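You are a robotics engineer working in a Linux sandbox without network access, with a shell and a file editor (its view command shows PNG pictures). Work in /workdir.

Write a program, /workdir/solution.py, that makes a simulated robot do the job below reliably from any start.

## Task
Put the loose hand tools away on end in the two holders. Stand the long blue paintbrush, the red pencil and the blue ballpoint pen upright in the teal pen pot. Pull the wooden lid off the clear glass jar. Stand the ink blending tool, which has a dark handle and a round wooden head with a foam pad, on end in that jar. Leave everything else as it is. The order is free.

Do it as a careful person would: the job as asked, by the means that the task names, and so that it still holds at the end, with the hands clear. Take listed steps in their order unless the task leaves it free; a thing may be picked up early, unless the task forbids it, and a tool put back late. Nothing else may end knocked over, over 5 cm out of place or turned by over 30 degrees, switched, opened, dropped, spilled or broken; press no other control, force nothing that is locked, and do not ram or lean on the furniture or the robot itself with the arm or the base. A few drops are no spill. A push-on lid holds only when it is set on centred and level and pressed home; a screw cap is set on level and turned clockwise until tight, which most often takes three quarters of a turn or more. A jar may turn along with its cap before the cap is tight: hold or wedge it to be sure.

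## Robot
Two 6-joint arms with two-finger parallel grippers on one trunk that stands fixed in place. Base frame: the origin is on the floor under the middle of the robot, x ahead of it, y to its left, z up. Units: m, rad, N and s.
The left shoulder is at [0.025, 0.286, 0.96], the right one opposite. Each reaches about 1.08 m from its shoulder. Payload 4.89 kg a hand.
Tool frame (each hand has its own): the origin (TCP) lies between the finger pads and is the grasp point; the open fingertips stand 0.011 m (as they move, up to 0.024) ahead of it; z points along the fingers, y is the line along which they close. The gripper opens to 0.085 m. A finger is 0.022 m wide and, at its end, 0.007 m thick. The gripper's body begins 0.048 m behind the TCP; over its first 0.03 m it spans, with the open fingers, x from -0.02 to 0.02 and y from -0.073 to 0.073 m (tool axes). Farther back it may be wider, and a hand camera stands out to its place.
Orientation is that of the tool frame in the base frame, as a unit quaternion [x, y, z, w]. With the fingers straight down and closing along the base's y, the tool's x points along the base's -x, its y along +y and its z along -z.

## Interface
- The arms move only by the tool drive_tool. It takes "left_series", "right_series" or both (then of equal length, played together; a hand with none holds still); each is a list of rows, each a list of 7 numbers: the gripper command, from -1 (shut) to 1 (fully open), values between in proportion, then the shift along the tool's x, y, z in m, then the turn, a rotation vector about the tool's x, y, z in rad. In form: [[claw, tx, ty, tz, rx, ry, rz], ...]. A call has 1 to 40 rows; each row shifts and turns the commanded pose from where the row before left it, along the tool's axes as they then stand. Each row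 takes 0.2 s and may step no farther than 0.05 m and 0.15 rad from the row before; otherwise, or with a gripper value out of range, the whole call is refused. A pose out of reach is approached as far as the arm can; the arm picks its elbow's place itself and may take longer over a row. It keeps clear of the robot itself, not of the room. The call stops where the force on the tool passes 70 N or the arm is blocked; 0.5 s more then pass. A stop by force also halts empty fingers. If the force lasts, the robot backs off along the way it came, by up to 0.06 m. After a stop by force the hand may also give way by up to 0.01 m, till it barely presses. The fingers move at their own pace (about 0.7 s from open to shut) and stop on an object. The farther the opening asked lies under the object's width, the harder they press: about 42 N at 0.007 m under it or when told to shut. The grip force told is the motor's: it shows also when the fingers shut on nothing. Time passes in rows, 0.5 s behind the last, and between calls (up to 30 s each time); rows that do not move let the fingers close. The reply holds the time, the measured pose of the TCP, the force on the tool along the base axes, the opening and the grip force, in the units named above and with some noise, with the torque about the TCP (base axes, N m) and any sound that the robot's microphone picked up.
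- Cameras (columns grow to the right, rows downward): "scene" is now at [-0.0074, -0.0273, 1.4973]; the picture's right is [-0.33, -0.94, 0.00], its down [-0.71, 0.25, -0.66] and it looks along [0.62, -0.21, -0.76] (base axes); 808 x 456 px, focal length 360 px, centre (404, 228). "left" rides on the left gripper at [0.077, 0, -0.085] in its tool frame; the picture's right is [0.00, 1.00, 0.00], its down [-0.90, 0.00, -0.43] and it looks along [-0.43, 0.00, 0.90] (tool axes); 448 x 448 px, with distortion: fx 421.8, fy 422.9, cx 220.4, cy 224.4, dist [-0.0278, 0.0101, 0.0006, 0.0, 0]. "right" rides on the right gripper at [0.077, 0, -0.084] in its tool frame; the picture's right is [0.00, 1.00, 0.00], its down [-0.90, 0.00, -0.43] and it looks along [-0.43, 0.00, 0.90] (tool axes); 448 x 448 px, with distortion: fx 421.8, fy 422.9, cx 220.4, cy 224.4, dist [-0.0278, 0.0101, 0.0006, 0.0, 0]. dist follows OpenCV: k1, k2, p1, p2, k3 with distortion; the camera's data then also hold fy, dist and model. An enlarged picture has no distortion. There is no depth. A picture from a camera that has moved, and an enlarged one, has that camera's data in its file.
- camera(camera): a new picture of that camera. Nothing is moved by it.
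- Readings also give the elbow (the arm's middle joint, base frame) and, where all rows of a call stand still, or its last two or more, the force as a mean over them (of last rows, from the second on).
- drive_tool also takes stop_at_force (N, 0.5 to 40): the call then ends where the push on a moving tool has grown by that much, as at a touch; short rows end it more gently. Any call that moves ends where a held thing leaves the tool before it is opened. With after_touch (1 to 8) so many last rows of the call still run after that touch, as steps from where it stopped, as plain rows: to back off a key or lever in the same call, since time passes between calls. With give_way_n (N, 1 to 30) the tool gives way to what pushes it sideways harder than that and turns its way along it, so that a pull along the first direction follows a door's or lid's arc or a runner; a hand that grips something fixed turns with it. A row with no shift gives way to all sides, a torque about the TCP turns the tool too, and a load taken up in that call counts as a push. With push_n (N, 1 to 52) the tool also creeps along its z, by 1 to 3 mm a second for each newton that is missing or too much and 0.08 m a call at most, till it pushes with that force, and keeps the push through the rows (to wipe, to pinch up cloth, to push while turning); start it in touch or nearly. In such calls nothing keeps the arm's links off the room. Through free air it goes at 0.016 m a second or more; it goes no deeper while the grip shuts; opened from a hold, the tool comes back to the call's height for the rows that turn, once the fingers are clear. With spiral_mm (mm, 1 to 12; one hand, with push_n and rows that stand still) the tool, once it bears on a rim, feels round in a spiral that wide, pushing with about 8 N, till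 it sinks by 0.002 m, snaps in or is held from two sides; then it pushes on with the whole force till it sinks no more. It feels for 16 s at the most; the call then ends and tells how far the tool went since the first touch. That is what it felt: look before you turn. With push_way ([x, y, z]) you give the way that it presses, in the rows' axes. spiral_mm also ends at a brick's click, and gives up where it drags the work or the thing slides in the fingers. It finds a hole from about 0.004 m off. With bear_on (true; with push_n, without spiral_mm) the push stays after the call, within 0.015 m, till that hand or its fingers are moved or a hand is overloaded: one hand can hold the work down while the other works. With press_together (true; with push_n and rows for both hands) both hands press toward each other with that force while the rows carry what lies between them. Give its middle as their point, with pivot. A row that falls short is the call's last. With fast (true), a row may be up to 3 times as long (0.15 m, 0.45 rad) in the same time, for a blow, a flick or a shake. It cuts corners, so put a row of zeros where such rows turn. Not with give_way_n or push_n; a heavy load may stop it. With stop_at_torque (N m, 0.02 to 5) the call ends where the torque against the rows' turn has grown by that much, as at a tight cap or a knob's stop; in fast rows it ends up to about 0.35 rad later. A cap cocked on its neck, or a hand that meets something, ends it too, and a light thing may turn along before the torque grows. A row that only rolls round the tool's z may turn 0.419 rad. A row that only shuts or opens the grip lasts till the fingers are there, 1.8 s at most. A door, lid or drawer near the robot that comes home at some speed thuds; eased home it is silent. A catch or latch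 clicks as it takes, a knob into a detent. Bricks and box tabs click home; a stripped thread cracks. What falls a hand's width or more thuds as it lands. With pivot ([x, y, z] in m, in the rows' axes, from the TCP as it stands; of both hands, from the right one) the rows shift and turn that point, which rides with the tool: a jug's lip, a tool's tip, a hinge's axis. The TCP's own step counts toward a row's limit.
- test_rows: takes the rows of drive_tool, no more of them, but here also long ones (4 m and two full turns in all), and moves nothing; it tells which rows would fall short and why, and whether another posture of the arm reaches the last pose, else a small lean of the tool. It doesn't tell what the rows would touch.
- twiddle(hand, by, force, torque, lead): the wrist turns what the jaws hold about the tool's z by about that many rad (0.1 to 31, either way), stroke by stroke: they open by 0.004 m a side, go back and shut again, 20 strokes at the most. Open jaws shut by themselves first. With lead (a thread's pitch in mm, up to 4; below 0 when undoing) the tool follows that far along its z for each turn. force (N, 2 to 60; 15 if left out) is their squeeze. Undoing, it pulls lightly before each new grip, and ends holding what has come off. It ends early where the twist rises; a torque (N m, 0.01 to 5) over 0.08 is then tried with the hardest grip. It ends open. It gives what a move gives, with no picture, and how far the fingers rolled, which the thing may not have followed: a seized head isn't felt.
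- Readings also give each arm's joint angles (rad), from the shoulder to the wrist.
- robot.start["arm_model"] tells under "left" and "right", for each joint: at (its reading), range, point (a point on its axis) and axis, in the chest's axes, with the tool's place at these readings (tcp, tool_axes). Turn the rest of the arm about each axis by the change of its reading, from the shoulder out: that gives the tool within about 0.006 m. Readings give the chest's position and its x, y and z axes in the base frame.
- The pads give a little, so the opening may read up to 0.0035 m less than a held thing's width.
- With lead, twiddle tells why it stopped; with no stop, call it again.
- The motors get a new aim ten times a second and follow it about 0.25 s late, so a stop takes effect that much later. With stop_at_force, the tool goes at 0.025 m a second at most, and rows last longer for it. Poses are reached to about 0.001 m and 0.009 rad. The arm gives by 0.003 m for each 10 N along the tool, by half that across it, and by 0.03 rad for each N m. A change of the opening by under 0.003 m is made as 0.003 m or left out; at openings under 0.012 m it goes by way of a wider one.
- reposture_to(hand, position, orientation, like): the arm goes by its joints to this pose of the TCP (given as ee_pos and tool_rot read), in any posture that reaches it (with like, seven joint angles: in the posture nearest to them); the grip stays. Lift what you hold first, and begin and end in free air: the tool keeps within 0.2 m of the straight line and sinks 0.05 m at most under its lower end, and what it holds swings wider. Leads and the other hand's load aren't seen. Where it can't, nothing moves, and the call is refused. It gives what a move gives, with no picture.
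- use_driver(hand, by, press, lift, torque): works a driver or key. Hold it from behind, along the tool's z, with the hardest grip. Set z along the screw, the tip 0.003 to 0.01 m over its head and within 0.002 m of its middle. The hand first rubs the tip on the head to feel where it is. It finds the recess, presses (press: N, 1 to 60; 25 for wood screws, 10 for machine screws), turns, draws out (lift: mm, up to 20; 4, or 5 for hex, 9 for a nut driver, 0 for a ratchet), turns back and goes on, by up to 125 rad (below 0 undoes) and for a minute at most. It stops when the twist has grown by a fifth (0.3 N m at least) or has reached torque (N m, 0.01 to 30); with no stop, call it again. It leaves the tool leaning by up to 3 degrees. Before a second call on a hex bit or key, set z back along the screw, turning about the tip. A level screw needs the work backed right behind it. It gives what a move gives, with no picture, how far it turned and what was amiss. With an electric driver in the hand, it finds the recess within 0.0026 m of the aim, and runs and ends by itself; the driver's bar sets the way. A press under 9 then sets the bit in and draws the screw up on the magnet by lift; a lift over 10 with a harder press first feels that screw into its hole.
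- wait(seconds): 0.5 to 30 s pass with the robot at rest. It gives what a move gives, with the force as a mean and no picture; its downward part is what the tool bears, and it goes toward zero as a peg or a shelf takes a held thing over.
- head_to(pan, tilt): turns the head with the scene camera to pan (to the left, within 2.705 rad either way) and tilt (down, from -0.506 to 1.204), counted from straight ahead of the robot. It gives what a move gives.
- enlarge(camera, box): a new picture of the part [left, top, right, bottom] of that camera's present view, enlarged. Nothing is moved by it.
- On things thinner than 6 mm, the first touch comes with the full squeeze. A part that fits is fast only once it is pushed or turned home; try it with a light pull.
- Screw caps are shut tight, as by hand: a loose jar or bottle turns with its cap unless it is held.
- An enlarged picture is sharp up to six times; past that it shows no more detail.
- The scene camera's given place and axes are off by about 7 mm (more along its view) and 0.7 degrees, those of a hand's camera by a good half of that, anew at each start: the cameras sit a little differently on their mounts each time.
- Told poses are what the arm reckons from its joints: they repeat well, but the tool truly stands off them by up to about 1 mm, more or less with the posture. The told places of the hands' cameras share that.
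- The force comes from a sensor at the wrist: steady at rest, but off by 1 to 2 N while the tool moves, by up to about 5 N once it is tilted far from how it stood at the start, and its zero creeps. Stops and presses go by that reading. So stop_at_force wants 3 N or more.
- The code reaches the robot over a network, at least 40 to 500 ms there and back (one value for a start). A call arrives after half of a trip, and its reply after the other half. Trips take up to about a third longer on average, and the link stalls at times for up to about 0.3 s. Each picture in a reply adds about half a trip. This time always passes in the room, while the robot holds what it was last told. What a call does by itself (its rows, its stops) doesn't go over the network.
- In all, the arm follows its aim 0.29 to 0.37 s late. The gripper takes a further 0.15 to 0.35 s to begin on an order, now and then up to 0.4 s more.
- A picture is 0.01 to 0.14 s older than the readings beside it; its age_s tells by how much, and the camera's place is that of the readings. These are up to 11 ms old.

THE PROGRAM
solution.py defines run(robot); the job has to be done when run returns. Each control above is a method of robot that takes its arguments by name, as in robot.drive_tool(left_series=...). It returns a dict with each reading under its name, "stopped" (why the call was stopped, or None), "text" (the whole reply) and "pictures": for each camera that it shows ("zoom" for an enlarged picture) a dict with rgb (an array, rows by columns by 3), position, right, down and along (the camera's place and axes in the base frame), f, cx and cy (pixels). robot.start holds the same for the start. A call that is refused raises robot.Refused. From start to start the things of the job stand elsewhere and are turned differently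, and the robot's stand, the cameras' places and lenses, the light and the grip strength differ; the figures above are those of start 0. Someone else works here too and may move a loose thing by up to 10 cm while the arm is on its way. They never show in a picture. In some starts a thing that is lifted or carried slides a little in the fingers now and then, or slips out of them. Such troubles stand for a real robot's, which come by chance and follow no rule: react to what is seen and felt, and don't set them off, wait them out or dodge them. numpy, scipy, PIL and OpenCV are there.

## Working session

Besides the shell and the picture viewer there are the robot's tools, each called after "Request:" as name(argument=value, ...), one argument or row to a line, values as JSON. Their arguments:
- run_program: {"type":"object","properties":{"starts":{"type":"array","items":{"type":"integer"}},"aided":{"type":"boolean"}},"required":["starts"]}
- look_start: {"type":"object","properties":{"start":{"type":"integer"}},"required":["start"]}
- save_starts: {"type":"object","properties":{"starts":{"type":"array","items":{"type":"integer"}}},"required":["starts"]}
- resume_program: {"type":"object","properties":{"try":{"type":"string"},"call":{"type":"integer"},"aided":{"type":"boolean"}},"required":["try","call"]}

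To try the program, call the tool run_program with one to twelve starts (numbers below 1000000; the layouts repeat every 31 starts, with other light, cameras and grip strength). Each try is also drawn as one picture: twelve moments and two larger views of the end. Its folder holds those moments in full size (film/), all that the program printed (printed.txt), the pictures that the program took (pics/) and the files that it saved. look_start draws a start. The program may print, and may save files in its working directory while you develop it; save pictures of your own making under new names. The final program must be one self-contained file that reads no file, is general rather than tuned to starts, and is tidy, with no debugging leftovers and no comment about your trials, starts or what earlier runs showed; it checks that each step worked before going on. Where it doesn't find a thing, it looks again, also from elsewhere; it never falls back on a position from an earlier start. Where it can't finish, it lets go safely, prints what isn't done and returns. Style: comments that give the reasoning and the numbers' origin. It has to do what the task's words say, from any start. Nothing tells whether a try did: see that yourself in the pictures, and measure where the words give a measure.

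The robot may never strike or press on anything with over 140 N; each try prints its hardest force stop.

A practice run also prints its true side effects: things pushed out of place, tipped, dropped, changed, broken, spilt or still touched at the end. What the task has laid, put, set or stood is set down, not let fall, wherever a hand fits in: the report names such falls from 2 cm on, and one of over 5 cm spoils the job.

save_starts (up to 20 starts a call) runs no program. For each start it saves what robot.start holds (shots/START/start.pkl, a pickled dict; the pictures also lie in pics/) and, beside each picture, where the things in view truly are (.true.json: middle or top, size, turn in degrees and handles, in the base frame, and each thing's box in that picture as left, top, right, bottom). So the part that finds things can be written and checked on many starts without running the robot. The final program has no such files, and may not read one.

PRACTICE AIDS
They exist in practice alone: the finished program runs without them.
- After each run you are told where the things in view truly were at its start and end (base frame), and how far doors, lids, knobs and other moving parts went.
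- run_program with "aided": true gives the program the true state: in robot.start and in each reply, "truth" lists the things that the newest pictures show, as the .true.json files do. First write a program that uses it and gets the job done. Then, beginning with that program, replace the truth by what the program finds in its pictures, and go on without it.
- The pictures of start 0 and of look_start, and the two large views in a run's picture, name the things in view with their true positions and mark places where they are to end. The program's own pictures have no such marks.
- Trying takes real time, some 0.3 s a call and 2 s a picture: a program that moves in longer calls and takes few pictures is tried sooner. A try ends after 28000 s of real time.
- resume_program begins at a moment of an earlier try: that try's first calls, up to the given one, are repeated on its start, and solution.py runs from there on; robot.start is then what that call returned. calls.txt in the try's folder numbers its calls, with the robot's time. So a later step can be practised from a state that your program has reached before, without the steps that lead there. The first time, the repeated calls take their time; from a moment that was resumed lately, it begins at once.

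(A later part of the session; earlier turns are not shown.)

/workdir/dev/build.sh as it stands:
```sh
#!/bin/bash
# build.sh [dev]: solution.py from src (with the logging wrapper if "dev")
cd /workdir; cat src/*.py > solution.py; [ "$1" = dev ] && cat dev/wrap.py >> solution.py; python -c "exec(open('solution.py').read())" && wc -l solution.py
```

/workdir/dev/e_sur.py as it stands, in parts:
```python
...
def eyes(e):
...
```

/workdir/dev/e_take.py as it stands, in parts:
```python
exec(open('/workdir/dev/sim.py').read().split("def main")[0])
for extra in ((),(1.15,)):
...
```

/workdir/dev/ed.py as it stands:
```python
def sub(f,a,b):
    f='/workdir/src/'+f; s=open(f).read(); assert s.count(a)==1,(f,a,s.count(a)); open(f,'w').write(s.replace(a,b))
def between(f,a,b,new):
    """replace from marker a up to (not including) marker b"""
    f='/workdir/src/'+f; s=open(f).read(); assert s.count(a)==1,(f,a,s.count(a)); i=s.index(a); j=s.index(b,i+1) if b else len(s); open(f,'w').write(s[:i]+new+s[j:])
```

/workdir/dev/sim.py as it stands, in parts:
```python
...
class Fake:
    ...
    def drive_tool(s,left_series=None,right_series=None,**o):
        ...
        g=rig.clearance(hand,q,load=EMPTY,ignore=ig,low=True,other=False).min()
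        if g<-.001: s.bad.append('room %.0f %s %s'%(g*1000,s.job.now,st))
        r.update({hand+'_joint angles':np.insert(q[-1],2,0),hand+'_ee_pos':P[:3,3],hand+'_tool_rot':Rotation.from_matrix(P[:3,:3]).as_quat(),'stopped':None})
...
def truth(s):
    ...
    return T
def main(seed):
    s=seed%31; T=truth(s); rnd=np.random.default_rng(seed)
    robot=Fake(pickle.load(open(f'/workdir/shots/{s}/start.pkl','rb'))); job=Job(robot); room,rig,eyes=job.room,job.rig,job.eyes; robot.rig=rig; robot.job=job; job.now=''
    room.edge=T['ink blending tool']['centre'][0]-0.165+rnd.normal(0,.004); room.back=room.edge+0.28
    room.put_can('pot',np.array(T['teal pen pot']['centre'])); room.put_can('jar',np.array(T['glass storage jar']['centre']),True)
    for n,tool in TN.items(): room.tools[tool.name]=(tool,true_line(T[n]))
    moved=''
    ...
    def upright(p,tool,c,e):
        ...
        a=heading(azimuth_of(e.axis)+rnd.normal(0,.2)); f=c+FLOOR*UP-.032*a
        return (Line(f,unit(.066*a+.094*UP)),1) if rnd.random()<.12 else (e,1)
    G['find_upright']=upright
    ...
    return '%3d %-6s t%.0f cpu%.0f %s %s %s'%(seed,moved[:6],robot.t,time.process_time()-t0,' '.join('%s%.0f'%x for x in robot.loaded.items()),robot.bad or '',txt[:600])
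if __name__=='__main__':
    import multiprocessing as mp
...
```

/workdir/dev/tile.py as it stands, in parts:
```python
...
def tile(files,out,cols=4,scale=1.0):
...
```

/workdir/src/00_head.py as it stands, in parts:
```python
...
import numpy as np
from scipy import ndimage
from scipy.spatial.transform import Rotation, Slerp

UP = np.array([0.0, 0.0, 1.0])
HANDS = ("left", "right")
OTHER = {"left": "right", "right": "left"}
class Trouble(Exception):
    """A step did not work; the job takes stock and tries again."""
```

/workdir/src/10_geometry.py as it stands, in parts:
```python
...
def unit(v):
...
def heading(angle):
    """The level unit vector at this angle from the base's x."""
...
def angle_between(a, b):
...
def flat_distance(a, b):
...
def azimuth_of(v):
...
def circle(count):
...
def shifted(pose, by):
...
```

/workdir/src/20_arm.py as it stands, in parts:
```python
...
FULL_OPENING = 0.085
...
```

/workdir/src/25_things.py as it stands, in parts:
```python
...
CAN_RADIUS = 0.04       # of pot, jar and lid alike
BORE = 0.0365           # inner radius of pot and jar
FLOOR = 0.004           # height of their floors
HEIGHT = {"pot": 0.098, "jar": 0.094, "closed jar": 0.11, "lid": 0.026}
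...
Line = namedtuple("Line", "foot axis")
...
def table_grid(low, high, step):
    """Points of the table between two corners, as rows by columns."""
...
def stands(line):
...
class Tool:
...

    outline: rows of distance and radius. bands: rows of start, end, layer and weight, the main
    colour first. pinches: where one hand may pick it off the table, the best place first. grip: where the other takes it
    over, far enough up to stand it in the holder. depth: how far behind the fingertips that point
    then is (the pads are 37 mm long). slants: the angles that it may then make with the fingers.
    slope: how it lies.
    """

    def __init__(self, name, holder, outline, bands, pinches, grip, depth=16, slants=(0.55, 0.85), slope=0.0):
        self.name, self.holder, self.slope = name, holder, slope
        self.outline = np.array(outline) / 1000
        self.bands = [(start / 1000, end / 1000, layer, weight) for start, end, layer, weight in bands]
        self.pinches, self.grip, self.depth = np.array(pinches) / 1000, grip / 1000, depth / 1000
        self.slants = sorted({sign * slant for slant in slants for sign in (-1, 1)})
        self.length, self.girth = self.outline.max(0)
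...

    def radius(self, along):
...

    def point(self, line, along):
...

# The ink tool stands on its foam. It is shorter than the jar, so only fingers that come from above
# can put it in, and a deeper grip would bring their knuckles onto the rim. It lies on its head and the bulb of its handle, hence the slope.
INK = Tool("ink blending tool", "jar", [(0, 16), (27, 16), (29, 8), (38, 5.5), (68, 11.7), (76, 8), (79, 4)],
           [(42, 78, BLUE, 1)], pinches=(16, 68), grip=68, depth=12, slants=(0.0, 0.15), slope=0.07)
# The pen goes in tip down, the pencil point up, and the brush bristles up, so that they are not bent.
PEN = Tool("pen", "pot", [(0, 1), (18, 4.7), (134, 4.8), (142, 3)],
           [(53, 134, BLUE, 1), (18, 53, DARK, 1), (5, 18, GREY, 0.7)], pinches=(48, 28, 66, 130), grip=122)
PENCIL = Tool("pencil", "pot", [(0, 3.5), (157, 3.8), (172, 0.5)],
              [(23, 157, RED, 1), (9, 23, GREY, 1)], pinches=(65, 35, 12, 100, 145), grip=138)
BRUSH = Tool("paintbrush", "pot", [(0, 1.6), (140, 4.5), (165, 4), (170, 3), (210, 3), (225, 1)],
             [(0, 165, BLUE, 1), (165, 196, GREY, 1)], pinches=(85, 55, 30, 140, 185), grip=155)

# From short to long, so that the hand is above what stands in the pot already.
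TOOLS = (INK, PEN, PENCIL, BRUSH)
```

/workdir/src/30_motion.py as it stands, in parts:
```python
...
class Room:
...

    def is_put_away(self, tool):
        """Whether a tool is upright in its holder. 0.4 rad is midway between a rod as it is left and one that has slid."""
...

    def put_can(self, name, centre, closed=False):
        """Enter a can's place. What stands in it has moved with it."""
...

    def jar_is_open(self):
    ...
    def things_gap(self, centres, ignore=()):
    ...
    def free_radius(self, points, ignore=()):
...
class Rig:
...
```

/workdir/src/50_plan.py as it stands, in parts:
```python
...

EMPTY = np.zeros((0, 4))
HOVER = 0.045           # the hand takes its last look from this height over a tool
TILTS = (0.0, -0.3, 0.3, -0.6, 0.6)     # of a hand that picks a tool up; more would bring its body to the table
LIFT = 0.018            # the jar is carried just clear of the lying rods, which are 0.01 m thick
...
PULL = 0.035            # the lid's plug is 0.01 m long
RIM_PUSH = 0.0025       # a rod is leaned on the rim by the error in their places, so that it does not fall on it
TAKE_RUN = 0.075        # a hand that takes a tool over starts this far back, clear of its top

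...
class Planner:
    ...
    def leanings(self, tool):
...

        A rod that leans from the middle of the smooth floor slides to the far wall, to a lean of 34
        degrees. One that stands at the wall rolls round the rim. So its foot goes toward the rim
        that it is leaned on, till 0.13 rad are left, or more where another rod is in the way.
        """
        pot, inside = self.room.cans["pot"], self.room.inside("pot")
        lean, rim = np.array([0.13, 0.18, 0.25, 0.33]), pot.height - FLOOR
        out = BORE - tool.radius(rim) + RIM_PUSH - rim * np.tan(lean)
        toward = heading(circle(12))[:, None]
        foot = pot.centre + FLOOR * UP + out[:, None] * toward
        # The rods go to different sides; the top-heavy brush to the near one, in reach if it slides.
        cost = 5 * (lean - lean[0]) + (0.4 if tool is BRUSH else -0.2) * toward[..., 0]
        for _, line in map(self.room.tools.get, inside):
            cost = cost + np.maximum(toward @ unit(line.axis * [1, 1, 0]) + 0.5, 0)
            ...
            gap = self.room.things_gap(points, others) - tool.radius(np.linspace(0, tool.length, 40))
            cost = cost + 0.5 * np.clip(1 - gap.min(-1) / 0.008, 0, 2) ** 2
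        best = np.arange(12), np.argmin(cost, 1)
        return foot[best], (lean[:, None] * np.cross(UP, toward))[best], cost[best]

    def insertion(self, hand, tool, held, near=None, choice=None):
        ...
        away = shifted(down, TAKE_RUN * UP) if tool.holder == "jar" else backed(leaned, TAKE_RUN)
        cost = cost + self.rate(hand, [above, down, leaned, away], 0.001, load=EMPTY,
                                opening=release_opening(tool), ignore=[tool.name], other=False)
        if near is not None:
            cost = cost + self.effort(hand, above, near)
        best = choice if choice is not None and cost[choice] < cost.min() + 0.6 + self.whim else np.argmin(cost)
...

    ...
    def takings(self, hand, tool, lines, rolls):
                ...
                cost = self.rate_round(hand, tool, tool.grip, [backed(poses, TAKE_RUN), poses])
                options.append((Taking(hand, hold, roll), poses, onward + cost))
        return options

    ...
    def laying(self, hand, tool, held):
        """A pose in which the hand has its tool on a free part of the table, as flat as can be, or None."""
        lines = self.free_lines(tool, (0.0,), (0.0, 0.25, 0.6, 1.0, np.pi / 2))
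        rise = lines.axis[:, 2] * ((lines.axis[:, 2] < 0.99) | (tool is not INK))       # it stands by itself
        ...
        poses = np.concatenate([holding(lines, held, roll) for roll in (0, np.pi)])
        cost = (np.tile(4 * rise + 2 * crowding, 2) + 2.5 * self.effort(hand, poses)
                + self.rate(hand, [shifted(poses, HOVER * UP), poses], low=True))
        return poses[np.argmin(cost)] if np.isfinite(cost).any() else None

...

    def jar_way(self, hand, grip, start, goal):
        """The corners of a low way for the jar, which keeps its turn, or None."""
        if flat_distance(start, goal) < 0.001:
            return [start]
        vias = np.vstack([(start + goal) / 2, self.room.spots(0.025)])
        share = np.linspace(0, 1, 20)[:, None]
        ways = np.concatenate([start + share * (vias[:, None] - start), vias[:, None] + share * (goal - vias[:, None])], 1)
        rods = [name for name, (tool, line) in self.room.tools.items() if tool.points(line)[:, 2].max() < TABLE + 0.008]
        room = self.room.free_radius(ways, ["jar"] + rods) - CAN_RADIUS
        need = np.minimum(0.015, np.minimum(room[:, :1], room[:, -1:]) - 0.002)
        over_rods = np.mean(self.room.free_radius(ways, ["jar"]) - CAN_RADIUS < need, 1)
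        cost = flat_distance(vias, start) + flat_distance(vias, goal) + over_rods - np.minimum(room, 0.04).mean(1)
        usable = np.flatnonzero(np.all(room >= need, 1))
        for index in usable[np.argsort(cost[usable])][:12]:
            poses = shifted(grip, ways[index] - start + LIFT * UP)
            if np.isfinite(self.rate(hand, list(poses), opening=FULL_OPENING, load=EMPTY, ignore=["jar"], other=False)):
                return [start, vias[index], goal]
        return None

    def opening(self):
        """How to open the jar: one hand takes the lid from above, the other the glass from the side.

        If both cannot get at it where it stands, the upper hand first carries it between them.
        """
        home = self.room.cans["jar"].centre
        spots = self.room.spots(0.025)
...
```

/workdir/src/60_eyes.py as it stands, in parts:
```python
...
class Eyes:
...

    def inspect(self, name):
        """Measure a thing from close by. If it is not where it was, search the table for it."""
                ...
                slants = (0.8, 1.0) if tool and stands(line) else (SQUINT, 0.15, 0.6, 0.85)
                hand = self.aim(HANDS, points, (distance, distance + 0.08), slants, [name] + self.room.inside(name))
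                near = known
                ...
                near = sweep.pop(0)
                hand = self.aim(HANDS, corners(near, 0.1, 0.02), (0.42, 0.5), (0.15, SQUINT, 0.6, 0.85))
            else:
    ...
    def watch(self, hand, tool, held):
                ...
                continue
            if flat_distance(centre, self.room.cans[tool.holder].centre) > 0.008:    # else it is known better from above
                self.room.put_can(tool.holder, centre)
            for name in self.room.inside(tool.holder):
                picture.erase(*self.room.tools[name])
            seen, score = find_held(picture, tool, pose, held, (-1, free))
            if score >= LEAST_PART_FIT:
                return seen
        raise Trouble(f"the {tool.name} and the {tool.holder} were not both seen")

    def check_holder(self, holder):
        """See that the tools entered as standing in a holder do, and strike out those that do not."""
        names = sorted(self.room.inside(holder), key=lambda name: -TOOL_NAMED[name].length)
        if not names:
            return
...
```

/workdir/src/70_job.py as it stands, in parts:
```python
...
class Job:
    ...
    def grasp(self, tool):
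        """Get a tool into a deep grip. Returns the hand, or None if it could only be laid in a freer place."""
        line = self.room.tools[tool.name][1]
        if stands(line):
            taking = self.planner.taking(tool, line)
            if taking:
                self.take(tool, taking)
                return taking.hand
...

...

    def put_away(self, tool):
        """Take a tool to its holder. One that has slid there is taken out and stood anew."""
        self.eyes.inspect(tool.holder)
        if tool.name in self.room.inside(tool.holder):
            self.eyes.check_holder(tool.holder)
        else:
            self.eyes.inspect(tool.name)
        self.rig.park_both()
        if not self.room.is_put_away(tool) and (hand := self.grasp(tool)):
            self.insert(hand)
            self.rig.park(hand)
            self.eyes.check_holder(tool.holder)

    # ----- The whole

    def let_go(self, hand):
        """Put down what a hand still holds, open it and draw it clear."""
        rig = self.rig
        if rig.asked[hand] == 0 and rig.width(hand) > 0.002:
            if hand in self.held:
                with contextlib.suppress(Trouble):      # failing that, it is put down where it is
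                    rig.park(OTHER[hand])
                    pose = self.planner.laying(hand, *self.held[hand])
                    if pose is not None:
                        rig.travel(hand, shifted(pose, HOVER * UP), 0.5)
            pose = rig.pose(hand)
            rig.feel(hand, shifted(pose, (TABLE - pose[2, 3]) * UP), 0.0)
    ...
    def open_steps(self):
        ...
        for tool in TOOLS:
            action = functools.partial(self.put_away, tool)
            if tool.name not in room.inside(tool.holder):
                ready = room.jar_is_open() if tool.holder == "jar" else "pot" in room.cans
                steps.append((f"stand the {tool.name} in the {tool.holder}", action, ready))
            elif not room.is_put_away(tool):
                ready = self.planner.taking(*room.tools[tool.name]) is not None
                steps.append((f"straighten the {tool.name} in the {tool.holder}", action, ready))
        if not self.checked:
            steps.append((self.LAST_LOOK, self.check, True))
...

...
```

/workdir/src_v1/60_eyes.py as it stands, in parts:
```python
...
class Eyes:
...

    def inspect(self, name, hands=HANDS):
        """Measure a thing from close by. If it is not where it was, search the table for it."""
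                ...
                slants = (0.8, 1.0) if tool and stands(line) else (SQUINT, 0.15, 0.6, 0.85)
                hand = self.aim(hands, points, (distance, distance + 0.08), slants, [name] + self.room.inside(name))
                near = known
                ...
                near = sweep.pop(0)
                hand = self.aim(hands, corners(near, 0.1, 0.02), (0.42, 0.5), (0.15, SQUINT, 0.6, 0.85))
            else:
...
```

```bash
cd /workdir; awk '$1>=469 && $1<560' runs/024_start232/trace.txt | cut -c1-160 | grep -v "strip\|can lid\|can jar\|reach 0.03\|LET_GO" | head -70
```

```text
469  1065   grip right 0.033 -> 0.0332
472  1072 INSERT left
478  1090 pic 91 right watch
478  1090   can pot [0.76] [ 0.8257 -0.0958] err[ 0.7 -1.8] reach 0.12
478  1090   held pen 0.77 foot moved [-0.1  0.   0.5] swing 0.3 err[-0.2  0.  -1.9] prior err[-0.2 -0.  -1.5]
483  1107   stop stopped in row 4 (left hand): the force on the tool changed  []
483  1107   feel left True short [-1.   2.1 65.2] last 50 F [-2.7 -3.  -0.9]
484  1114 TROUBLE in insert the left hand met something too soon on its way down
484  1114 TROUBLE in put_away the left hand met something too soon on its way down
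490  1131   stop stopped in row 15 (left hand): the force on the tool changed []
490  1131   feel left True short [ 0.6 -0.6 26.2] last 0 F [ 1.2 -2.3  2.9]
491  1132   grip left 0.024 -> 0.0231
495  1140 pic 92 scene survey
496  1140 pic 93 scene survey
497  1140 pic 94 scene survey
497  1140   tools pen 0.96 err[-4.7  3.4] 0.5s
497  1140 PUT_AWAY pen
500  1147 pic 95 right inspect
500  1147   can pot [0.75] [ 0.8252 -0.0945] err[ 0.2 -0.5] reach 0.2
505  1157 pic 96 left inspect
505  1157   tools pen 0.97 err[-0.5  0.3] 0.2s
507  1162   handover pen left @0.048 t0.0 f1 [0.7345 0.1052 0.8371] slant -0.55 roll 3.1 4.6s
507  1162 PICK pen 
510  1172 pic 97 left pick
510  1172   again pen 0.96 err[-0.4  0.2] moved [ 0.1 -0.1  0. ]
513  1180   stop stopped in row 10 (left hand): the force on the tool changed []
513  1180   feel left True short [-0.2  0.2  5. ] last 10 F [-0.3 -2.  -1.1]
515  1184   grip left 0.000 -> 0.0099
518  1189 TAKE pen  
523  1202   feel right False short [ 0.1 -0.4 -0.2] last 5 F [-0.6 -0.7 -0.8]
524  1204   grip right 0.000 -> 0.0099
525  1206   grip left 0.033 -> 0.0341
528  1213 INSERT right
534  1230 pic 98 left watch
534  1230   can pot [0.73] [ 0.8257 -0.095 ] err[ 0.7 -1. ] reach 0.12
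534  1230   held pen 0.86 foot moved [-3.2  0.  -1.1] swing 1.4 err[ 1.1  1.2 -0.1] prior err[1.1 2.8 0.6]
540  1254   stop stopped in row 27 (right hand): the force on the tool change []
540  1254   feel right True short [ 0.6 -0.1 24.5] last 50 F [-0.3  0.8 -0.4]
542  1260   grip right 0.032 -> 0.0319
548  1272 pic 99 right check_holder
553  1281 pic 100 left check_holder
553  1281   upright paintbrush 0.64 lean 10 err[ 1.8  0.3 -1.1] prior err[-2.5 -3.  -0.1]
553  1281   upright pencil 0.94 lean 7 err[0.6 1.7 0.4] prior err[-1.6  2.   0.5]
553  1281   upright pen 0.98 lean 9 err[-1.1  0.5  0.2] prior err[1.2 0.9 0.4]
556  1289 pic 101 scene survey
557  1289 pic 102 scene survey
558  1289 pic 103 scene survey
558  1289   tools  0.0s
558  1289 CHECK
```

```bash
cd /workdir; export OMP_NUM_THREADS=1 OPENBLAS_NUM_THREADS=1; cp -r src src_v2
cat > /tmp/e2.py <<'EOF'
exec(open('/workdir/dev/ed.py').read())
sub('00_head.py','''from scipy import ndimage
''','''from scipy import ndimage, sparse, spatial
from scipy.sparse.csgraph import dijkstra
''')
sub('50_plan.py','''RIM_PUSH = 0.0025       # a rod is leaned on the rim by the error in their places, so that it does not fall on it
''','')
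between('50_plan.py','        A rod that leans from the middle','        toward = heading(circle(12))[:, None]','''        A rod that leans from the middle of the smooth floor slides to the far wall, to a lean of 34
        degrees. One that stands at the wall rolls round the rim. So its foot goes part of the way
        toward the rim that it is leaned on; less far where another rod is in the way.
        """
        pot, inside = self.room.cans["pot"], self.room.inside("pot")
        rim = pot.height - FLOOR
        out = BORE - tool.radius(rim) - rim * np.tan(tool.lean + np.array([0, 0.05, 0.1, 0.15]))
        # The rim's place is known to about 0.002 m. The first rod is leaned that much too far, so
        # that it does not fall on the rim. That nudges the pot, so later ones are let go short of it.
        lean = np.arctan((BORE - tool.radius(rim) - out + (-0.0015 if inside else 0.0025)) / rim)
''')
sub('50_plan.py','''        # The rods go to different sides; the top-heavy brush to the near one, in reach if it slides.
        cost = 5 * (lean - lean[0]) + (0.4 if tool is BRUSH else -0.2) * toward[..., 0]
''','''        # The rods go to different sides, the first to the far one, which leaves the hands most room.
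        cost = 5 * (lean - lean[0]) + 0 * toward[..., 0]
''')
sub('50_plan.py','''        cost = cost + self.rate(hand, [above, down, leaned, away], 0.001, load=EMPTY,
                                opening=release_opening(tool), ignore=[tool.name], other=False)
        if near is not None:
''','''        halfway = shifted(down, (above - down)[:, :3, 3] / 2)
        # Once the tool is in the hand, a little swing must not spoil the plan: the spheres are 0.002 m too fat.
        cost = cost + self.rate(hand, [above, halfway, down, leaned, away], 0.001 if near is None else -0.002,
                                load=EMPTY, opening=release_opening(tool), ignore=[tool.name], other=False)
        if near is not None:
''')
sub('50_plan.py','''                options.append((Taking(hand, hold, roll), poses, onward + cost))
''','''                # The pen lies with its clip to the side, and a pad that bears on the clip holds it badly.
                cost = cost + 1.5 * (tool is PEN) * np.cos(roll) ** 2
                options.append((Taking(hand, hold, roll), poses, onward + cost))
''')
between('50_plan.py','    def jar_way(','    def opening(self)','''    def jar_way(self, hand, grip, start, goal):
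        """The points of the cheapest low way for the jar, which keeps its turn, or None."""
        if flat_distance(start, goal) < 0.001:
            return [start]
        step, own = 0.0125, ["jar"] + self.room.inside("jar")
        points = np.vstack([start, goal, table_grid(*self.room.region(start, np.inf), step).reshape(-1, 3)])
        rods = [name for name, (tool, line) in self.room.tools.items() if tool is not INK and not stands(line)]
        room = np.minimum(self.room.free_radius(points, own + rods),
                          self.room.things_gap(points + (HEIGHT["jar"] + LIFT) * UP, own)) - CAN_RADIUS
        # Close to its ends the way may be as tight as they are.
        need = np.min(room[:2] - 0.002 + 0.15 * flat_distance(points[:, None], points[:2]), 1)
        usable = room >= np.minimum(need, 0.012)
        points, room = points[usable], room[usable]
        over_rods = self.room.free_radius(points, own) - CAN_RADIUS < np.minimum(room, 0.01)
        cost = 1 + over_rods + 3 * np.clip(1 - room / 0.04, 0, 2) ** 2 + self.rate(
            hand, [shifted(grip, points - start + LIFT * UP)], opening=FULL_OPENING, load=EMPTY, ignore=own, other=False)
        pairs = spatial.KDTree(points).query_pairs(2.3 * step, output_type="ndarray").T
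        graph = sparse.coo_matrix((flat_distance(*points[pairs]) * cost[pairs].sum(0) + 1e-9, pairs), (len(points),) * 2)
        _, onward = dijkstra(graph, directed=False, indices=1, return_predecessors=True)
        way = [0]
        while onward[way[-1]] >= 0:
            way.append(onward[way[-1]])
        return list(points[way]) if way[-1] == 1 else None

''')
between('30_motion.py','    def is_put_away','    def put_can','')
between('70_job.py','    def put_away','    # ----- The whole','''    def put_away(self, tool):
        """Take a tool to its holder.

        If the brush slides there, it is stood anew while it is alone. The other rods reach too
        little over the rim for that, and fingers that go in among several may catch two.
        """
        self.eyes.inspect(tool.holder)
        self.eyes.inspect(tool.name)
        if tool.name in self.room.inside(tool.holder):
            return
        for _ in range(4):
            self.rig.park_both()
            hand = self.grasp(tool)
            if hand is None:
                return
            self.insert(hand)
            self.rig.park(hand)
            self.eyes.check_holder(tool.holder)
            # 0.4 rad is midway between a rod as it is left and one that has slid.
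            slid = angle_between(self.room.tools[tool.name][1].axis, UP) > 0.4
            if not slid or self.room.inside(tool.holder) != [BRUSH.name]:
                return
            self.eyes.inspect(tool.holder)
            self.eyes.check_holder(tool.holder)

''')
between('70_job.py','''            action = functools.partial(self.put_away, tool)
''','        if not self.checked:','''            if tool.name not in room.inside(tool.holder):
                ready = room.jar_is_open() if tool.holder == "jar" else "pot" in room.cans
                action = functools.partial(self.put_away, tool)
                steps.append((f"stand the {tool.name} in the {tool.holder}", action, ready))
''')
between('25_things.py','    outline: rows of distance','        self.outline = np','''    outline: rows of distance and radius.
    bands: rows of start, end, layer and weight, the main colour first.
    pinches: where one hand may pick it off the table, the best place first.
    grip: where the other takes it over, far enough up to stand it in the holder.
    depth: how far behind the fingertips that point then is (the pads are 37 mm long).
    slants: the angles that it may then make with the fingers.
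    slope: its angle as it lies. lean: its angle in the pot, at which its foot does not slide.
    """

    def __init__(self, name, holder, outline, bands, pinches, grip, depth=16, slants=(0.55, 0.85),
                 slope=0.0, lean=0.19):
        self.name, self.holder, self.slope, self.lean = name, holder, slope, lean
''')
between('25_things.py','# The ink tool stands on its foam','INK = ','''# The ink tool stands on its foam. It is shorter than the jar, so only fingers that come from above
# can put it in, and a deeper grip would bring their knuckles onto the rim. It lies on its head and
# the bulb of its handle, hence the slope.
''')
sub('25_things.py','''pinches=(85, 55, 30, 140, 185), grip=155)

# From short to long, so that the hand is above what stands in the pot already.
TOOLS = (INK, PEN, PENCIL, BRUSH)''','''pinches=(85, 55, 30, 140, 185), grip=155, lean=0.105)

# The brush is top-heavy and the likeliest to slide. It goes in while it has the pot to itself.
TOOLS = (INK, BRUSH, PEN, PENCIL)''')
sub('60_eyes.py','def inspect(self, name):','def inspect(self, name, hands=HANDS):')
sub('60_eyes.py','hand = self.aim(HANDS, points, (distance, distance + 0.08), slants, [name] + self.room.inside(name))','hand = self.aim(hands, points, (distance, distance + 0.08), slants, [name] + self.room.inside(name))')
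sub('60_eyes.py','hand = self.aim(HANDS, corners(near','hand = self.aim(hands, corners(near')
between('60_eyes.py','''            if flat_distance(centre, self.room.cans[tool.holder].centre) > 0.008:''','''        raise Trouble(f"the {tool.name} and the''','''            for name in self.room.inside(tool.holder):
                picture.erase(*self.room.tools[name])
            seen, score = find_held(picture, tool, pose, held, (-1, free))
            if score < LEAST_PART_FIT:
                continue
            # A side view tells the holder's place to about 0.008 m; one from above does better.
            if flat_distance(centre, holder.centre) > 0.008:
                self.room.put_can(tool.holder, centre)
                self.inspect(tool.holder, [OTHER[hand]])
            return seen
''')
EOF
python /tmp/e2.py; grep -n "TOOLS" src/*.py; sed -n 1,130p src/20_arm.py | sed -n '/^def gripper_spheres/,/^class/p'; sed -n '/^def flat_distance/,/^def /p' src/10_geometry.py
```

```text
src/25_things.py:107:TOOLS = (INK, BRUSH, PEN, PENCIL)
src/60_eyes.py:17:TOOL_NAMED = {tool.name: tool for tool in TOOLS}
src/60_eyes.py:100:        fits, found = {tool: best_fit(tool) for tool in TOOLS if tool.name not in placed}, {}
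src/70_job.py:321:        for tool in TOOLS:
src/70_job.py:328:        for tool in TOOLS:
def gripper_spheres(opening):
    """Rows of x, y, z and radius in the tool frame. The fingers' 16 rows come first."""
    tip, half = tip_ahead(opening), opening / 2
    rows = []
    for side in (-1, 1):
        for x in (-0.0075, 0.0075):
            rows += [[x, side * (half + 0.0035), tip - back, 0.0035] for back in (0.0035, 0.015)]
        rows += [[x, side * (half + 0.007), tip - 0.03, 0.008] for x in (-0.005, 0.005)]
        rows += [[x, side * (half + 0.016), tip - 0.05, 0.014] for x in (-0.006, 0.006)]
    for side in (-1, 1):
        rows += [[0, side * (0.5 * half + 0.032), -0.062, 0.021], [0, side * 0.04, -0.088, 0.022]]
    rows += [[0, 0, -0.078, 0.028], [0, 0, -0.105, 0.04], [0, 0, -0.135, 0.042]]
    rows += [[0.082, 0, -0.096, 0.028], [0.05, 0, -0.115, 0.018]]    # the camera and its bracket
    return np.array(rows)


FINGER_SPHERES = 16
WRIST_SPHERES = 12      # the last of an arm's spheres


class Arm:
def flat_distance(a, b):
    return np.linalg.norm(np.asarray(a)[..., :2] - np.asarray(b)[..., :2], axis=-1)


def make_pose(origin, y_axis, z_axis):
```

```bash
cd /workdir; export OMP_NUM_THREADS=1 OPENBLAS_NUM_THREADS=1
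cat > /tmp/e3.py <<'EOF'
exec(open('/workdir/dev/ed.py').read())
sub('50_plan.py','''        # The rods go to different sides, the first to the far one, which leaves the hands most room.
        cost = 5 * (lean - lean[0]) + 0 * toward[..., 0]
''','''        # The rods go to different sides. The first leans neither into the hands' way in nor, should
        # it slide, out of their reach: across the table, and a little toward the robot.
        cost = 5 * (lean - lean[0]) + (not inside) * 0.7 * np.abs(toward[..., 0] + 0.3)
''')
between('70_job.py','''            # 0.4 rad is midway''','''            self.eyes.inspect(tool.holder)
            self.eyes.check_holder''','''            line = self.room.tools[tool.name][1]
            slid = angle_between(line.axis, UP) > 0.4       # midway between how it is left and its far rest
            if not (slid and self.room.inside(tool.holder) == [BRUSH.name] and self.planner.taking(tool, line)):
                return
''')
EOF
python /tmp/e3.py; dev/build.sh; sed -i 's/rnd.random()<.12/rnd.random()<.07/' dev/sim.py; cd dev; (timeout 570 python sim.py r 0 44) | cut -c1-330
```

```text
2124 solution.py
  0        t529 cpu21 lid7 ink P5 ink 11 painP7 pain23 penP5 pen15 pencP2 penc24  
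  1        t461 cpu16 lid9 ink P5 ink 11 painP2 pain15 penP4 pen14 pencP3 penc20  
  2        t454 cpu14 lid6 ink P6 ink 8 painP2 pain16 penP3 pen15 pencP2 penc20 ['room -8 pen insert', 'room -10 pen insert', 'room -10 pen insert', 'room -2 pen insert'] 
  3        t516 cpu20 lid8 ink P5 ink 12 painP2 pain15 penP5 pen23 pencP7 penc19  
  4        t490 cpu18 lid7 ink P5 ink 11 painP4 pain14 penP6 pen14 pencP3 penc18 ['room -8 pen insert', 'room -10 pen insert', 'room -10 pen insert', 'room -2 pen insert'] 
  5        t446 cpu20 lid4 ink P5 ink 9 painP3 pain11 penP3 pen16 pencP2 penc16  
  6        t448 cpu19 lid4 ink P5 ink 10 painP2 pain13 penP6 pen15 pencP2 penc17  
  7        t455 cpu18 lid6 ink P6 ink 10 painP6 pain15 penP5 pen15 pencP5 penc15  
  8        t451 cpu20 lid4 ink P5 ink 9 painP7 pain16 penP3 pen18 pencP3 penc16  
  9        t496 cpu18 lid5 ink P5 ink 9 painP2 pain15 penP3 pen14 pencP4 penc15  
 10        t449 cpu15 lid4 ink P5 ink 9 painP2 pain13 penP4 pen15 pencP7 penc14  
 11        t497 cpu20 lid8 ink P5 ink 12 painP3 pain14 penP3 pen16 pencP3 penc19  
 12        t454 cpu16 lid7 ink P5 ink 9 painP3 pain16 penP4 pen15 pencP4 penc16  
 13        t462 cpu19 lid5 ink P5 ink 11 painP6 pain14 penP3 pen24 pencP4 penc18  
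 14        t463 cpu12 lid4 ink P7 ink 11 painP4 pain17 penP3 pen14 pencP8 penc20 ['room -8 pen insert', 'room -10 pen insert', 'room -10 pen insert', 'room -2 pen insert'] 
 15        t490 cpu23 lid4 ink P6 ink 12 painP2 pain17 penP3 pen15 pencP5 penc14  
 16        t497 cpu21 lid4 ink P5 ink 12 painP2 pain14 penP4 pen15 pencP3 penc22  
 17        t516 cpu21 lid9 ink P5 ink 13 painP6 pain16 penP3 pen17 pencP2 penc25  
 18        t503 cpu22 lid7 ink P5 ink 12 painP2 pain16 penP6 pen14 pencP2 penc22  
 19        t453 cpu16 lid4 ink P5 ink 9 painP4 pain12 penP3 pen17 pencP2 penc23  
 20        t505 cpu21 lid6 ink P5 ink 13 painP2 pain16 penP3 pen15 pencP4 penc21  
 21        t442 cpu15 lid4 ink P5 ink 10 painP3 pain12 penP4 pen15 pencP3 penc14  
 22        t447 cpu19 lid5 ink P5 ink 9 painP5 pain13 penP3 pen15 pencP3 penc14  
 23        t463 cpu19 lid4 ink P5 ink 11 painP6 pain16 penP5 pen15 pencP2 penc16  
 24        t505 cpu18 lid8 ink P5 ink 11 painP2 pain15 penP5 pen13 pencP3 penc17  
 25        t497 cpu20 lid10 ink P5 ink 12 painP2 pain16 penP5 pen16 pencP3 penc18  
 26        t525 cpu19 lid4 ink P5 ink 10 painP7 pain24 penP8 pen15 pencP5 penc17  
 27        t446 cpu17 lid5 ink P5 ink 9 painP3 pain13 penP3 pen15 pencP3 penc20  
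 28        t521 cpu15 lid4 ink P6 ink 12 painP9 pain17 penP3 pen16 pencP5 penc21  
 29        t454 cpu18 lid4 ink P5 ink 10 painP2 pain13 penP6 pen17 pencP8 penc16  
 30        t515 cpu17 lid5 ink P5 ink 8 painP2 pain16 penP8 pen23 pencP8 penc20  
 31 jar    t456 cpu21 lid4 ink P5 ink 10 painP2 pain14 penP5 pen16 pencP2 penc24  
 32 jar    t446 cpu19 lid9 ink P5 ink 10 painP2 pain15 penP3 pen14 pencP3 penc18  
 33 pen    t456 cpu17 lid6 ink P6 ink 8 painP2 pain16 penP7 pen14 pencP2 penc20 ['room -8 pen insert', 'room -10 pen insert', 'room -10 pen insert', 'room -2 pen insert'] 
 34 paintb t496 cpu21 lid5 ink P5 ink 12 painP2 pain16 penP3 pen15 pencP2 penc19  
 35 pencil t491 cpu18 lid7 ink P5 ink 11 painP4 pain14 penP6 pen14 pencP4 penc13 ['room -8 pen insert', 'room -10 pen insert', 'room -10 pen insert', 'room -2 pen insert'] 
 36 pencil t486 cpu19 lid4 ink P7 ink 9 painP3 pain13 penP3 pen16 pencP2 penc20 ['laid ink blending tool'] 
 37 ink bl t449 cpu18 lid4 ink P6 ink 10 painP2 pain13 penP6 pen15 pencP2 penc17  
 38 jar    t452 cpu18 lid5 ink P5 ink 8 painP6 pain15 penP4 pen15 pencP5 penc15  
 39 pencil t453 cpu21 lid4 ink P5 ink 10 painP6 pain16 penP3 pen18 pencP3 penc19  
 40 pen    t496 cpu19 lid6 ink P5 ink 9 painP2 pain15 penP3 pen14 pencP4 penc15  
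 41 pot    t457 cpu17 lid4 ink P5 ink 11 painP2 pain14 penP4 pen15 pencP4 penc19  
 42 ink bl t492 cpu25 lid5 ink P3 ink 12 painP3 pain14 penP3 pen16 pencP3 penc19  
 43 pen    t448 cpu18 lid6 ink P5 ink 9 painP3 pain16 penP3 pen15 pencP4 penc16  
```

```bash
cd /workdir/dev; export OMP_NUM_THREADS=1 OPENBLAS_NUM_THREADS=1; cat > /tmp/dbg.py <<'EOF'
src=open('/workdir/dev/sim.py').read().split("if __name__")[0]
src=src.replace("if g<-.001: s.bad.append(","if g<-.001: print([(n,round(float(rig.clearance(hand,q,load=EMPTY,ignore=ig+[n],low=True,other=False).min()),4)) for n in list(rig.room.tools)+list(rig.room.cans)],rig.clearance(hand,q,load=EMPTY,ignore=ig,low=True,other=False).round(3),P[:3,2:].T,file=sys.stderr); s.bad.append(")
exec(src)
f=Planner.insertion
def g(s,*a):
    r=f(s,*a)
    if len(a)>3: print(a[1].name,r.cost,r.choice,r.down[:3,3],r.leaned[:3,3],file=sys.stderr)
    return r
Planner.insertion=g
print(main(2))
EOF
python /tmp/dbg.py 2>&1 | cut -c1-400
```

```text
ink blending tool 0.9583089697698707 47 [ 0.752 -0.155  0.844] [ 0.752 -0.155  0.844]
ink blending tool 0.8889599464403531 47 [ 0.752 -0.155  0.844] [ 0.752 -0.155  0.844]
paintbrush 0.3528405517155602 64 [ 0.912 -0.094  0.924] [ 0.901 -0.076  0.923]
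paintbrush 0.14000000000000015 64 [ 0.912 -0.094  0.924] [ 0.901 -0.076  0.923]
pen 2.9003389967328776 123 [ 0.92  -0.091  0.891] [ 0.92  -0.069  0.889]
pen 2.7961661846465193 123 [ 0.92  -0.091  0.891] [ 0.92  -0.069  0.889]
[('pencil', -0.0084), ('ink blending tool', -0.0084), ('paintbrush', 0.018), ('pot', -0.0084), ('jar', -0.0084), ('lid', -0.0084)] [ 0.135  0.13   0.121  0.113  0.105  0.097  0.089  0.082  0.074  0.067  0.06   0.053  0.047  0.039  0.032  0.024  0.015  0.007 -0.    -0.006 -0.008 -0.008 -0.008 -0.008
 -0.008 -0.008 -0.008 -0.008 -0.007 -0.007 -0.007] [[ 0.651 -0.376 -0.66 ]
 [ 0.92  -0.091  0.891]]
[('pencil', -0.0098), ('ink blending tool', -0.0098), ('paintbrush', 0.0086), ('pot', -0.0098), ('jar', -0.0098), ('lid', -0.0098)] [-0.006 -0.005 -0.003 -0.001  0.     0.002  0.001 -0.    -0.002 -0.004 -0.005 -0.007 -0.008 -0.009 -0.01 ] [[ 0.651 -0.485 -0.585]
 [ 0.92  -0.069  0.889]]
[('pencil', -0.0098), ('ink blending tool', -0.0098), ('paintbrush', 0.0086), ('pen', -0.0098), ('pot', -0.0098), ('jar', -0.0098), ('lid', -0.0098)] [-0.01 -0.01] [[ 0.651 -0.485 -0.585]
 [ 0.92  -0.069  0.889]]
[('pencil', -0.0024), ('ink blending tool', -0.0024), ('paintbrush', 0.0118), ('pen', -0.0024), ('pot', -0.0024), ('jar', -0.0024), ('lid', -0.0024)] [-0.001 -0.001 -0.002 -0.002 -0.001 -0.002 -0.001 -0.001  0.001  0.005  0.009  0.013  0.016  0.017] [[ 0.651 -0.485 -0.585]
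 [ 0.871 -0.033  0.933]]
pencil 0.38662075129051376 57 [ 0.922 -0.128  0.907] [ 0.922 -0.153  0.904]
pencil 0.11221359760335746 57 [ 0.922 -0.128  0.907] [ 0.922 -0.153  0.904]
  2        t454 cpu16 lid6 ink P6 ink 8 painP2 pain16 penP3 pen15 pencP2 penc20 ['room -8 pen insert', 'room -10 pen insert', 'room -10 pen insert', 'room -2 pen insert'] 
```

```bash
cd /workdir; export OMP_NUM_THREADS=1 OPENBLAS_NUM_THREADS=1
cat > /tmp/e4.py <<'EOF'
exec(open('/workdir/dev/ed.py').read())
sub('50_plan.py','''EMPTY = np.zeros((0, 4))
''','''EMPTY = np.zeros((0, 4))
BETWEEN_PADS = np.array([[0, 0, ahead, 0.011] for ahead in (0.01, -0.003, -0.016, -0.03)])      # as spheres
''')
sub('50_plan.py','''load=EMPTY, opening=release_opening(tool), ignore=[tool.name], other=False)''','''load=BETWEEN_PADS, opening=release_opening(tool), ignore=[tool.name], other=False)''')
sub('50_plan.py','''            cost = cost + 0.5 * np.clip(1 - gap.min(-1) / 0.008, 0, 2) ** 2
''','''            cost = cost + np.clip(1 - gap.min(-1) / 0.008, 0, 2) ** 2
''')
EOF
python /tmp/e4.py
cat > dev/e_dir.py <<'EOF'
exec(open('/workdir/dev/sim.py').read().split("def main")[0])
def one(s):
    T=truth(s); robot=Fake(pickle.load(open(f'/workdir/shots/{s}/start.pkl','rb'))); job=Job(robot); room=job.room
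    room.edge=T['ink blending tool']['centre'][0]-0.165; room.back=room.edge+0.28
    room.put_can('pot',np.array(T['teal pen pot']['centre'])); room.put_can('jar',np.array(T['glass storage jar']['centre']))
    c=room.cans['pot'].centre; out='%2d (%.2f %5.2f) '%(s,*c[:2])
    for hand in HANDS:
        for az in (0,30,60,90,120,180,240,270,300,330):
            a=heading(np.radians(az)); room.tools[BRUSH.name]=BRUSH,Line(c+FLOOR*UP+.023*a,unit(.13*a+UP))
            k=min(job.planner.insertion(hand,PEN,deep_hold(PEN,sl)).cost for sl in PEN.slants)
            out+='X' if k>9.4 else '%d'%round(k)
        out+='  '
    return out
import multiprocessing as mp
with mp.Pool(2) as p:
    R=p.map(one,range(31))
for i in range(0,31,2): print(' | '.join(R[i:i+2]))
EOF
cd dev; time python e_dir.py
```

```text
 0 (0.81 -0.05) 0000100000  0000001000   |  1 (0.78 -0.10) 0000100000  0000000000  
 2 (0.93 -0.11) 1111XX1111  0000011000   |  3 (0.70 -0.04) 0000100000  0000000000  
 4 (0.87 -0.16) 0001X30000  0000010000   |  5 (0.68 -0.20) 0000100000  0000000000  
 6 (0.86 -0.03) 0000110000  0000011000   |  7 (0.86 -0.04) 0000110000  0000011000  
 8 (0.79  0.04) 0000100000  0000001000   |  9 (0.69 -0.04) 0000100000  0000000000  
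10 (0.90 -0.06) 0000210000  0000011000   | 11 (0.74 -0.18) 0000100000  0000000000  
12 (0.71  0.02) 0000000000  0000000000   | 13 (0.83  0.03) 0000100000  0000011000  
14 (0.92 -0.15) 1113XX1111  0000011000   | 15 (0.83 -0.10) 0000110000  0000001000  
16 (0.78 -0.26) 0001X10000  0000000000   | 17 (0.82 -0.14) 0000110000  0000000000  
18 (0.77 -0.14) 0000100000  0000000000   | 19 (0.87  0.16) 0000010000  00000XX110  
20 (0.80 -0.12) 0000110000  0000000000   | 21 (0.83 -0.06) 0000110000  0000001000  
22 (0.86 -0.15) 0001X10000  0000010000   | 23 (0.78 -0.09) 0000100000  0000000000  
24 (0.67 -0.02) 0000000000  0000000000   | 25 (0.68 -0.09) 0000100000  0000000000  
26 (0.72 -0.08) 0000100000  0000000000   | 27 (0.80 -0.05) 0000100000  0000001000  
28 (0.89 -0.27) XXXXXXXXXX  0000010000   | 29 (0.86 -0.05) 0000110000  0000011000  
30 (0.68 -0.08) 0000100000  0000000000  
real	0m21.409s
user	0m38.063s
sys	0m2.074s
```

```bash
cd /workdir; export OMP_NUM_THREADS=1 OPENBLAS_NUM_THREADS=1
cat > /tmp/e5.py <<'EOF'
exec(open('/workdir/dev/ed.py').read())
between('50_plan.py','''        # The rods go to different sides. The first''','''        for _, line in map(self.room.tools.get, inside):''','''        # The rods go to different sides. The first leans neither into the hands' way in nor, should
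        # it slide, out of their reach: across the table, away from the arm that has farther to come.
        cost = 5 * (lean - lean[0]) + (not inside) * (1 - toward[..., 1] * np.sign(pot.centre[1]))
''')
sub('50_plan.py','''        """A pose in which the hand has its tool on a free part of the table, as flat as can be, or None."""
''','''        """A pose that lays a held tool on a free part of the table, in both hands' reach, or None."""
''')
sub('50_plan.py','''        cost = (np.tile(4 * rise + 2 * crowding, 2) + 2.5 * self.effort(hand, poses)
''','''        aside = np.abs(tool.middle(lines)[:, 1])
        cost = (np.tile(4 * rise + 2 * crowding + aside, 2) + 2.5 * self.effort(hand, poses)
''')
EOF
python /tmp/e5.py; dev/build.sh; cd dev; (timeout 575 python sim.py r 0 56) | cut -c1-330 | awk 'length>85 || NR%10==0'
```

```text
2126 solution.py
  9        t495 cpu20 lid5 ink P5 ink 9 painP2 pain15 penP3 pen15 pencP3 penc14  
 19        t442 cpu21 lid4 ink P5 ink 9 painP4 pain12 penP3 pen16 pencP3 penc18  
 29        t451 cpu28 lid4 ink P5 ink 10 painP2 pain14 penP6 pen15 pencP2 penc16  
 36 pencil t484 cpu27 lid4 ink P7 ink 9 painP3 pain13 penP3 pen16 pencP3 penc16 ['laid ink blending tool'] 
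 39 pencil t451 cpu26 lid4 ink P5 ink 10 painP6 pain16 penP3 pen16 pencP3 penc19  
 44 ink bl t534 cpu23 lid5 painP6 pain17 penP3 pen14 pencP9 penc16 ink P8 ink 15  stand the ink blending tool in the jar: no hand can take the ink blending tool || stand the ink blending tool in the jar: no hand can take the ink blending tool || stand the ink blending tool in the jar: no hand can take the ink blending tool
```

```bash
cd /workdir; export OMP_NUM_THREADS=1 OPENBLAS_NUM_THREADS=1; pgrep -af sim.py; cat > /tmp/dbg.py <<'EOF'
src=open('/workdir/dev/sim.py').read().split("if __name__")[0]
exec(src)
f=Planner.handover
def g(s,tool,line):
    r=f(s,tool,line)
    if tool is INK: print(r is not None,tool.middle(line),np.degrees(azimuth_of(line.axis)),[(round(c,2),tuple(p)) for c,p in s.pinches(tool,line)][:4],s.room.edge,s.room.back,{n:c.centre[:2] for n,c in s.room.cans.items()},{n:(l.foot[:2],t.point(l,t.length)[:2]) for n,(t,l) in s.room.tools.items()},file=sys.stderr)
    return r
Planner.handover=g
print(main(44))
EOF
cd dev; python /tmp/dbg.py 2>&1 | cut -c1-700
```

```text
False [0.825 0.283 0.773] 4.5091033575472705 [] 0.6347838509315771 0.9147838509315771 {'pot': array([0.835, 0.028]), 'jar': array([ 0.671, -0.309]), 'lid': array([ 0.715, -0.09 ])} {'paintbrush': (array([0.64 , 0.238]), array([0.864, 0.25 ])), 'pencil': (array([0.729, 0.144]), array([0.901, 0.14 ])), 'pen': (array([ 0.86 , -0.314]), array([ 0.78 , -0.196])), 'ink blending tool': (array([0.786, 0.28 ]), array([0.865, 0.287]))}
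False [0.825 0.283 0.773] 4.5091033575472705 [] 0.6347838509315771 0.9147838509315771 {'pot': array([0.835, 0.028]), 'jar': array([ 0.671, -0.309]), 'lid': array([ 0.715, -0.09 ])} {'paintbrush': (array([0.64 , 0.238]), array([0.864, 0.25 ])), 'pencil': (array([0.729, 0.144]), array([0.901, 0.14 ])), 'pen': (array([ 0.86 , -0.314]), array([ 0.78 , -0.196])), 'ink blending tool': (array([0.786, 0.28 ]), array([0.865, 0.287]))}
False [0.825 0.283 0.773] 4.5091033575472705 [] 0.6347838509315771 0.9147838509315771 {'pot': array([0.835, 0.028]), 'jar': array([ 0.671, -0.309]), 'lid': array([ 0.715, -0.09 ])} {'paintbrush': (array([0.64 , 0.238]), array([0.864, 0.25 ])), 'pencil': (array([0.729, 0.144]), array([0.901, 0.14 ])), 'pen': (array([ 0.86 , -0.314]), array([ 0.78 , -0.196])), 'ink blending tool': (array([0.786, 0.28 ]), array([0.865, 0.287]))}
True [0.825 0.283 0.773] 4.5091033575472705 [(np.float64(0.52), ('left', np.float64(0.016), 0.0, 1)), (np.float64(0.64), ('left', np.float64(0.016), 0.3, 1)), (np.float64(1.03), ('left', np.float64(0.016), -0.3, 1)), (np.float64(1.05), ('left', np.float64(0.016), -0.6, 1))] 0.6347838509315771 0.9147838509315771 {'pot': array([0.835, 0.028]), 'jar': array([ 0.671, -0.309]), 'lid': array([ 0.715, -0.09 ])} {'ink blending tool': (array([0.786, 0.28 ]), array([0.865, 0.287])), 'paintbrush': (array([0.835, 0.051]), array([0.835, 0.08 ])), 'pen': (array([0.835, 0.014]), array([ 0.835, -0.01 ])), 'pencil': (array([0.82 , 0.028]), array([0.79 , 0.028]))}
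 44 ink bl t535 cpu25 lid5 painP6 pain17 penP3 pen14 pencP9 penc16 ink P8 ink 15  stand the ink blending tool in the jar: no hand can take the ink blending tool || stand the ink blending tool in the jar: no hand can take the ink blending tool || stand the ink blending tool in the jar: no hand can take the ink blending tool
```

```bash
cd /workdir; dev/build.sh dev
```

```text
2216 solution.py
```

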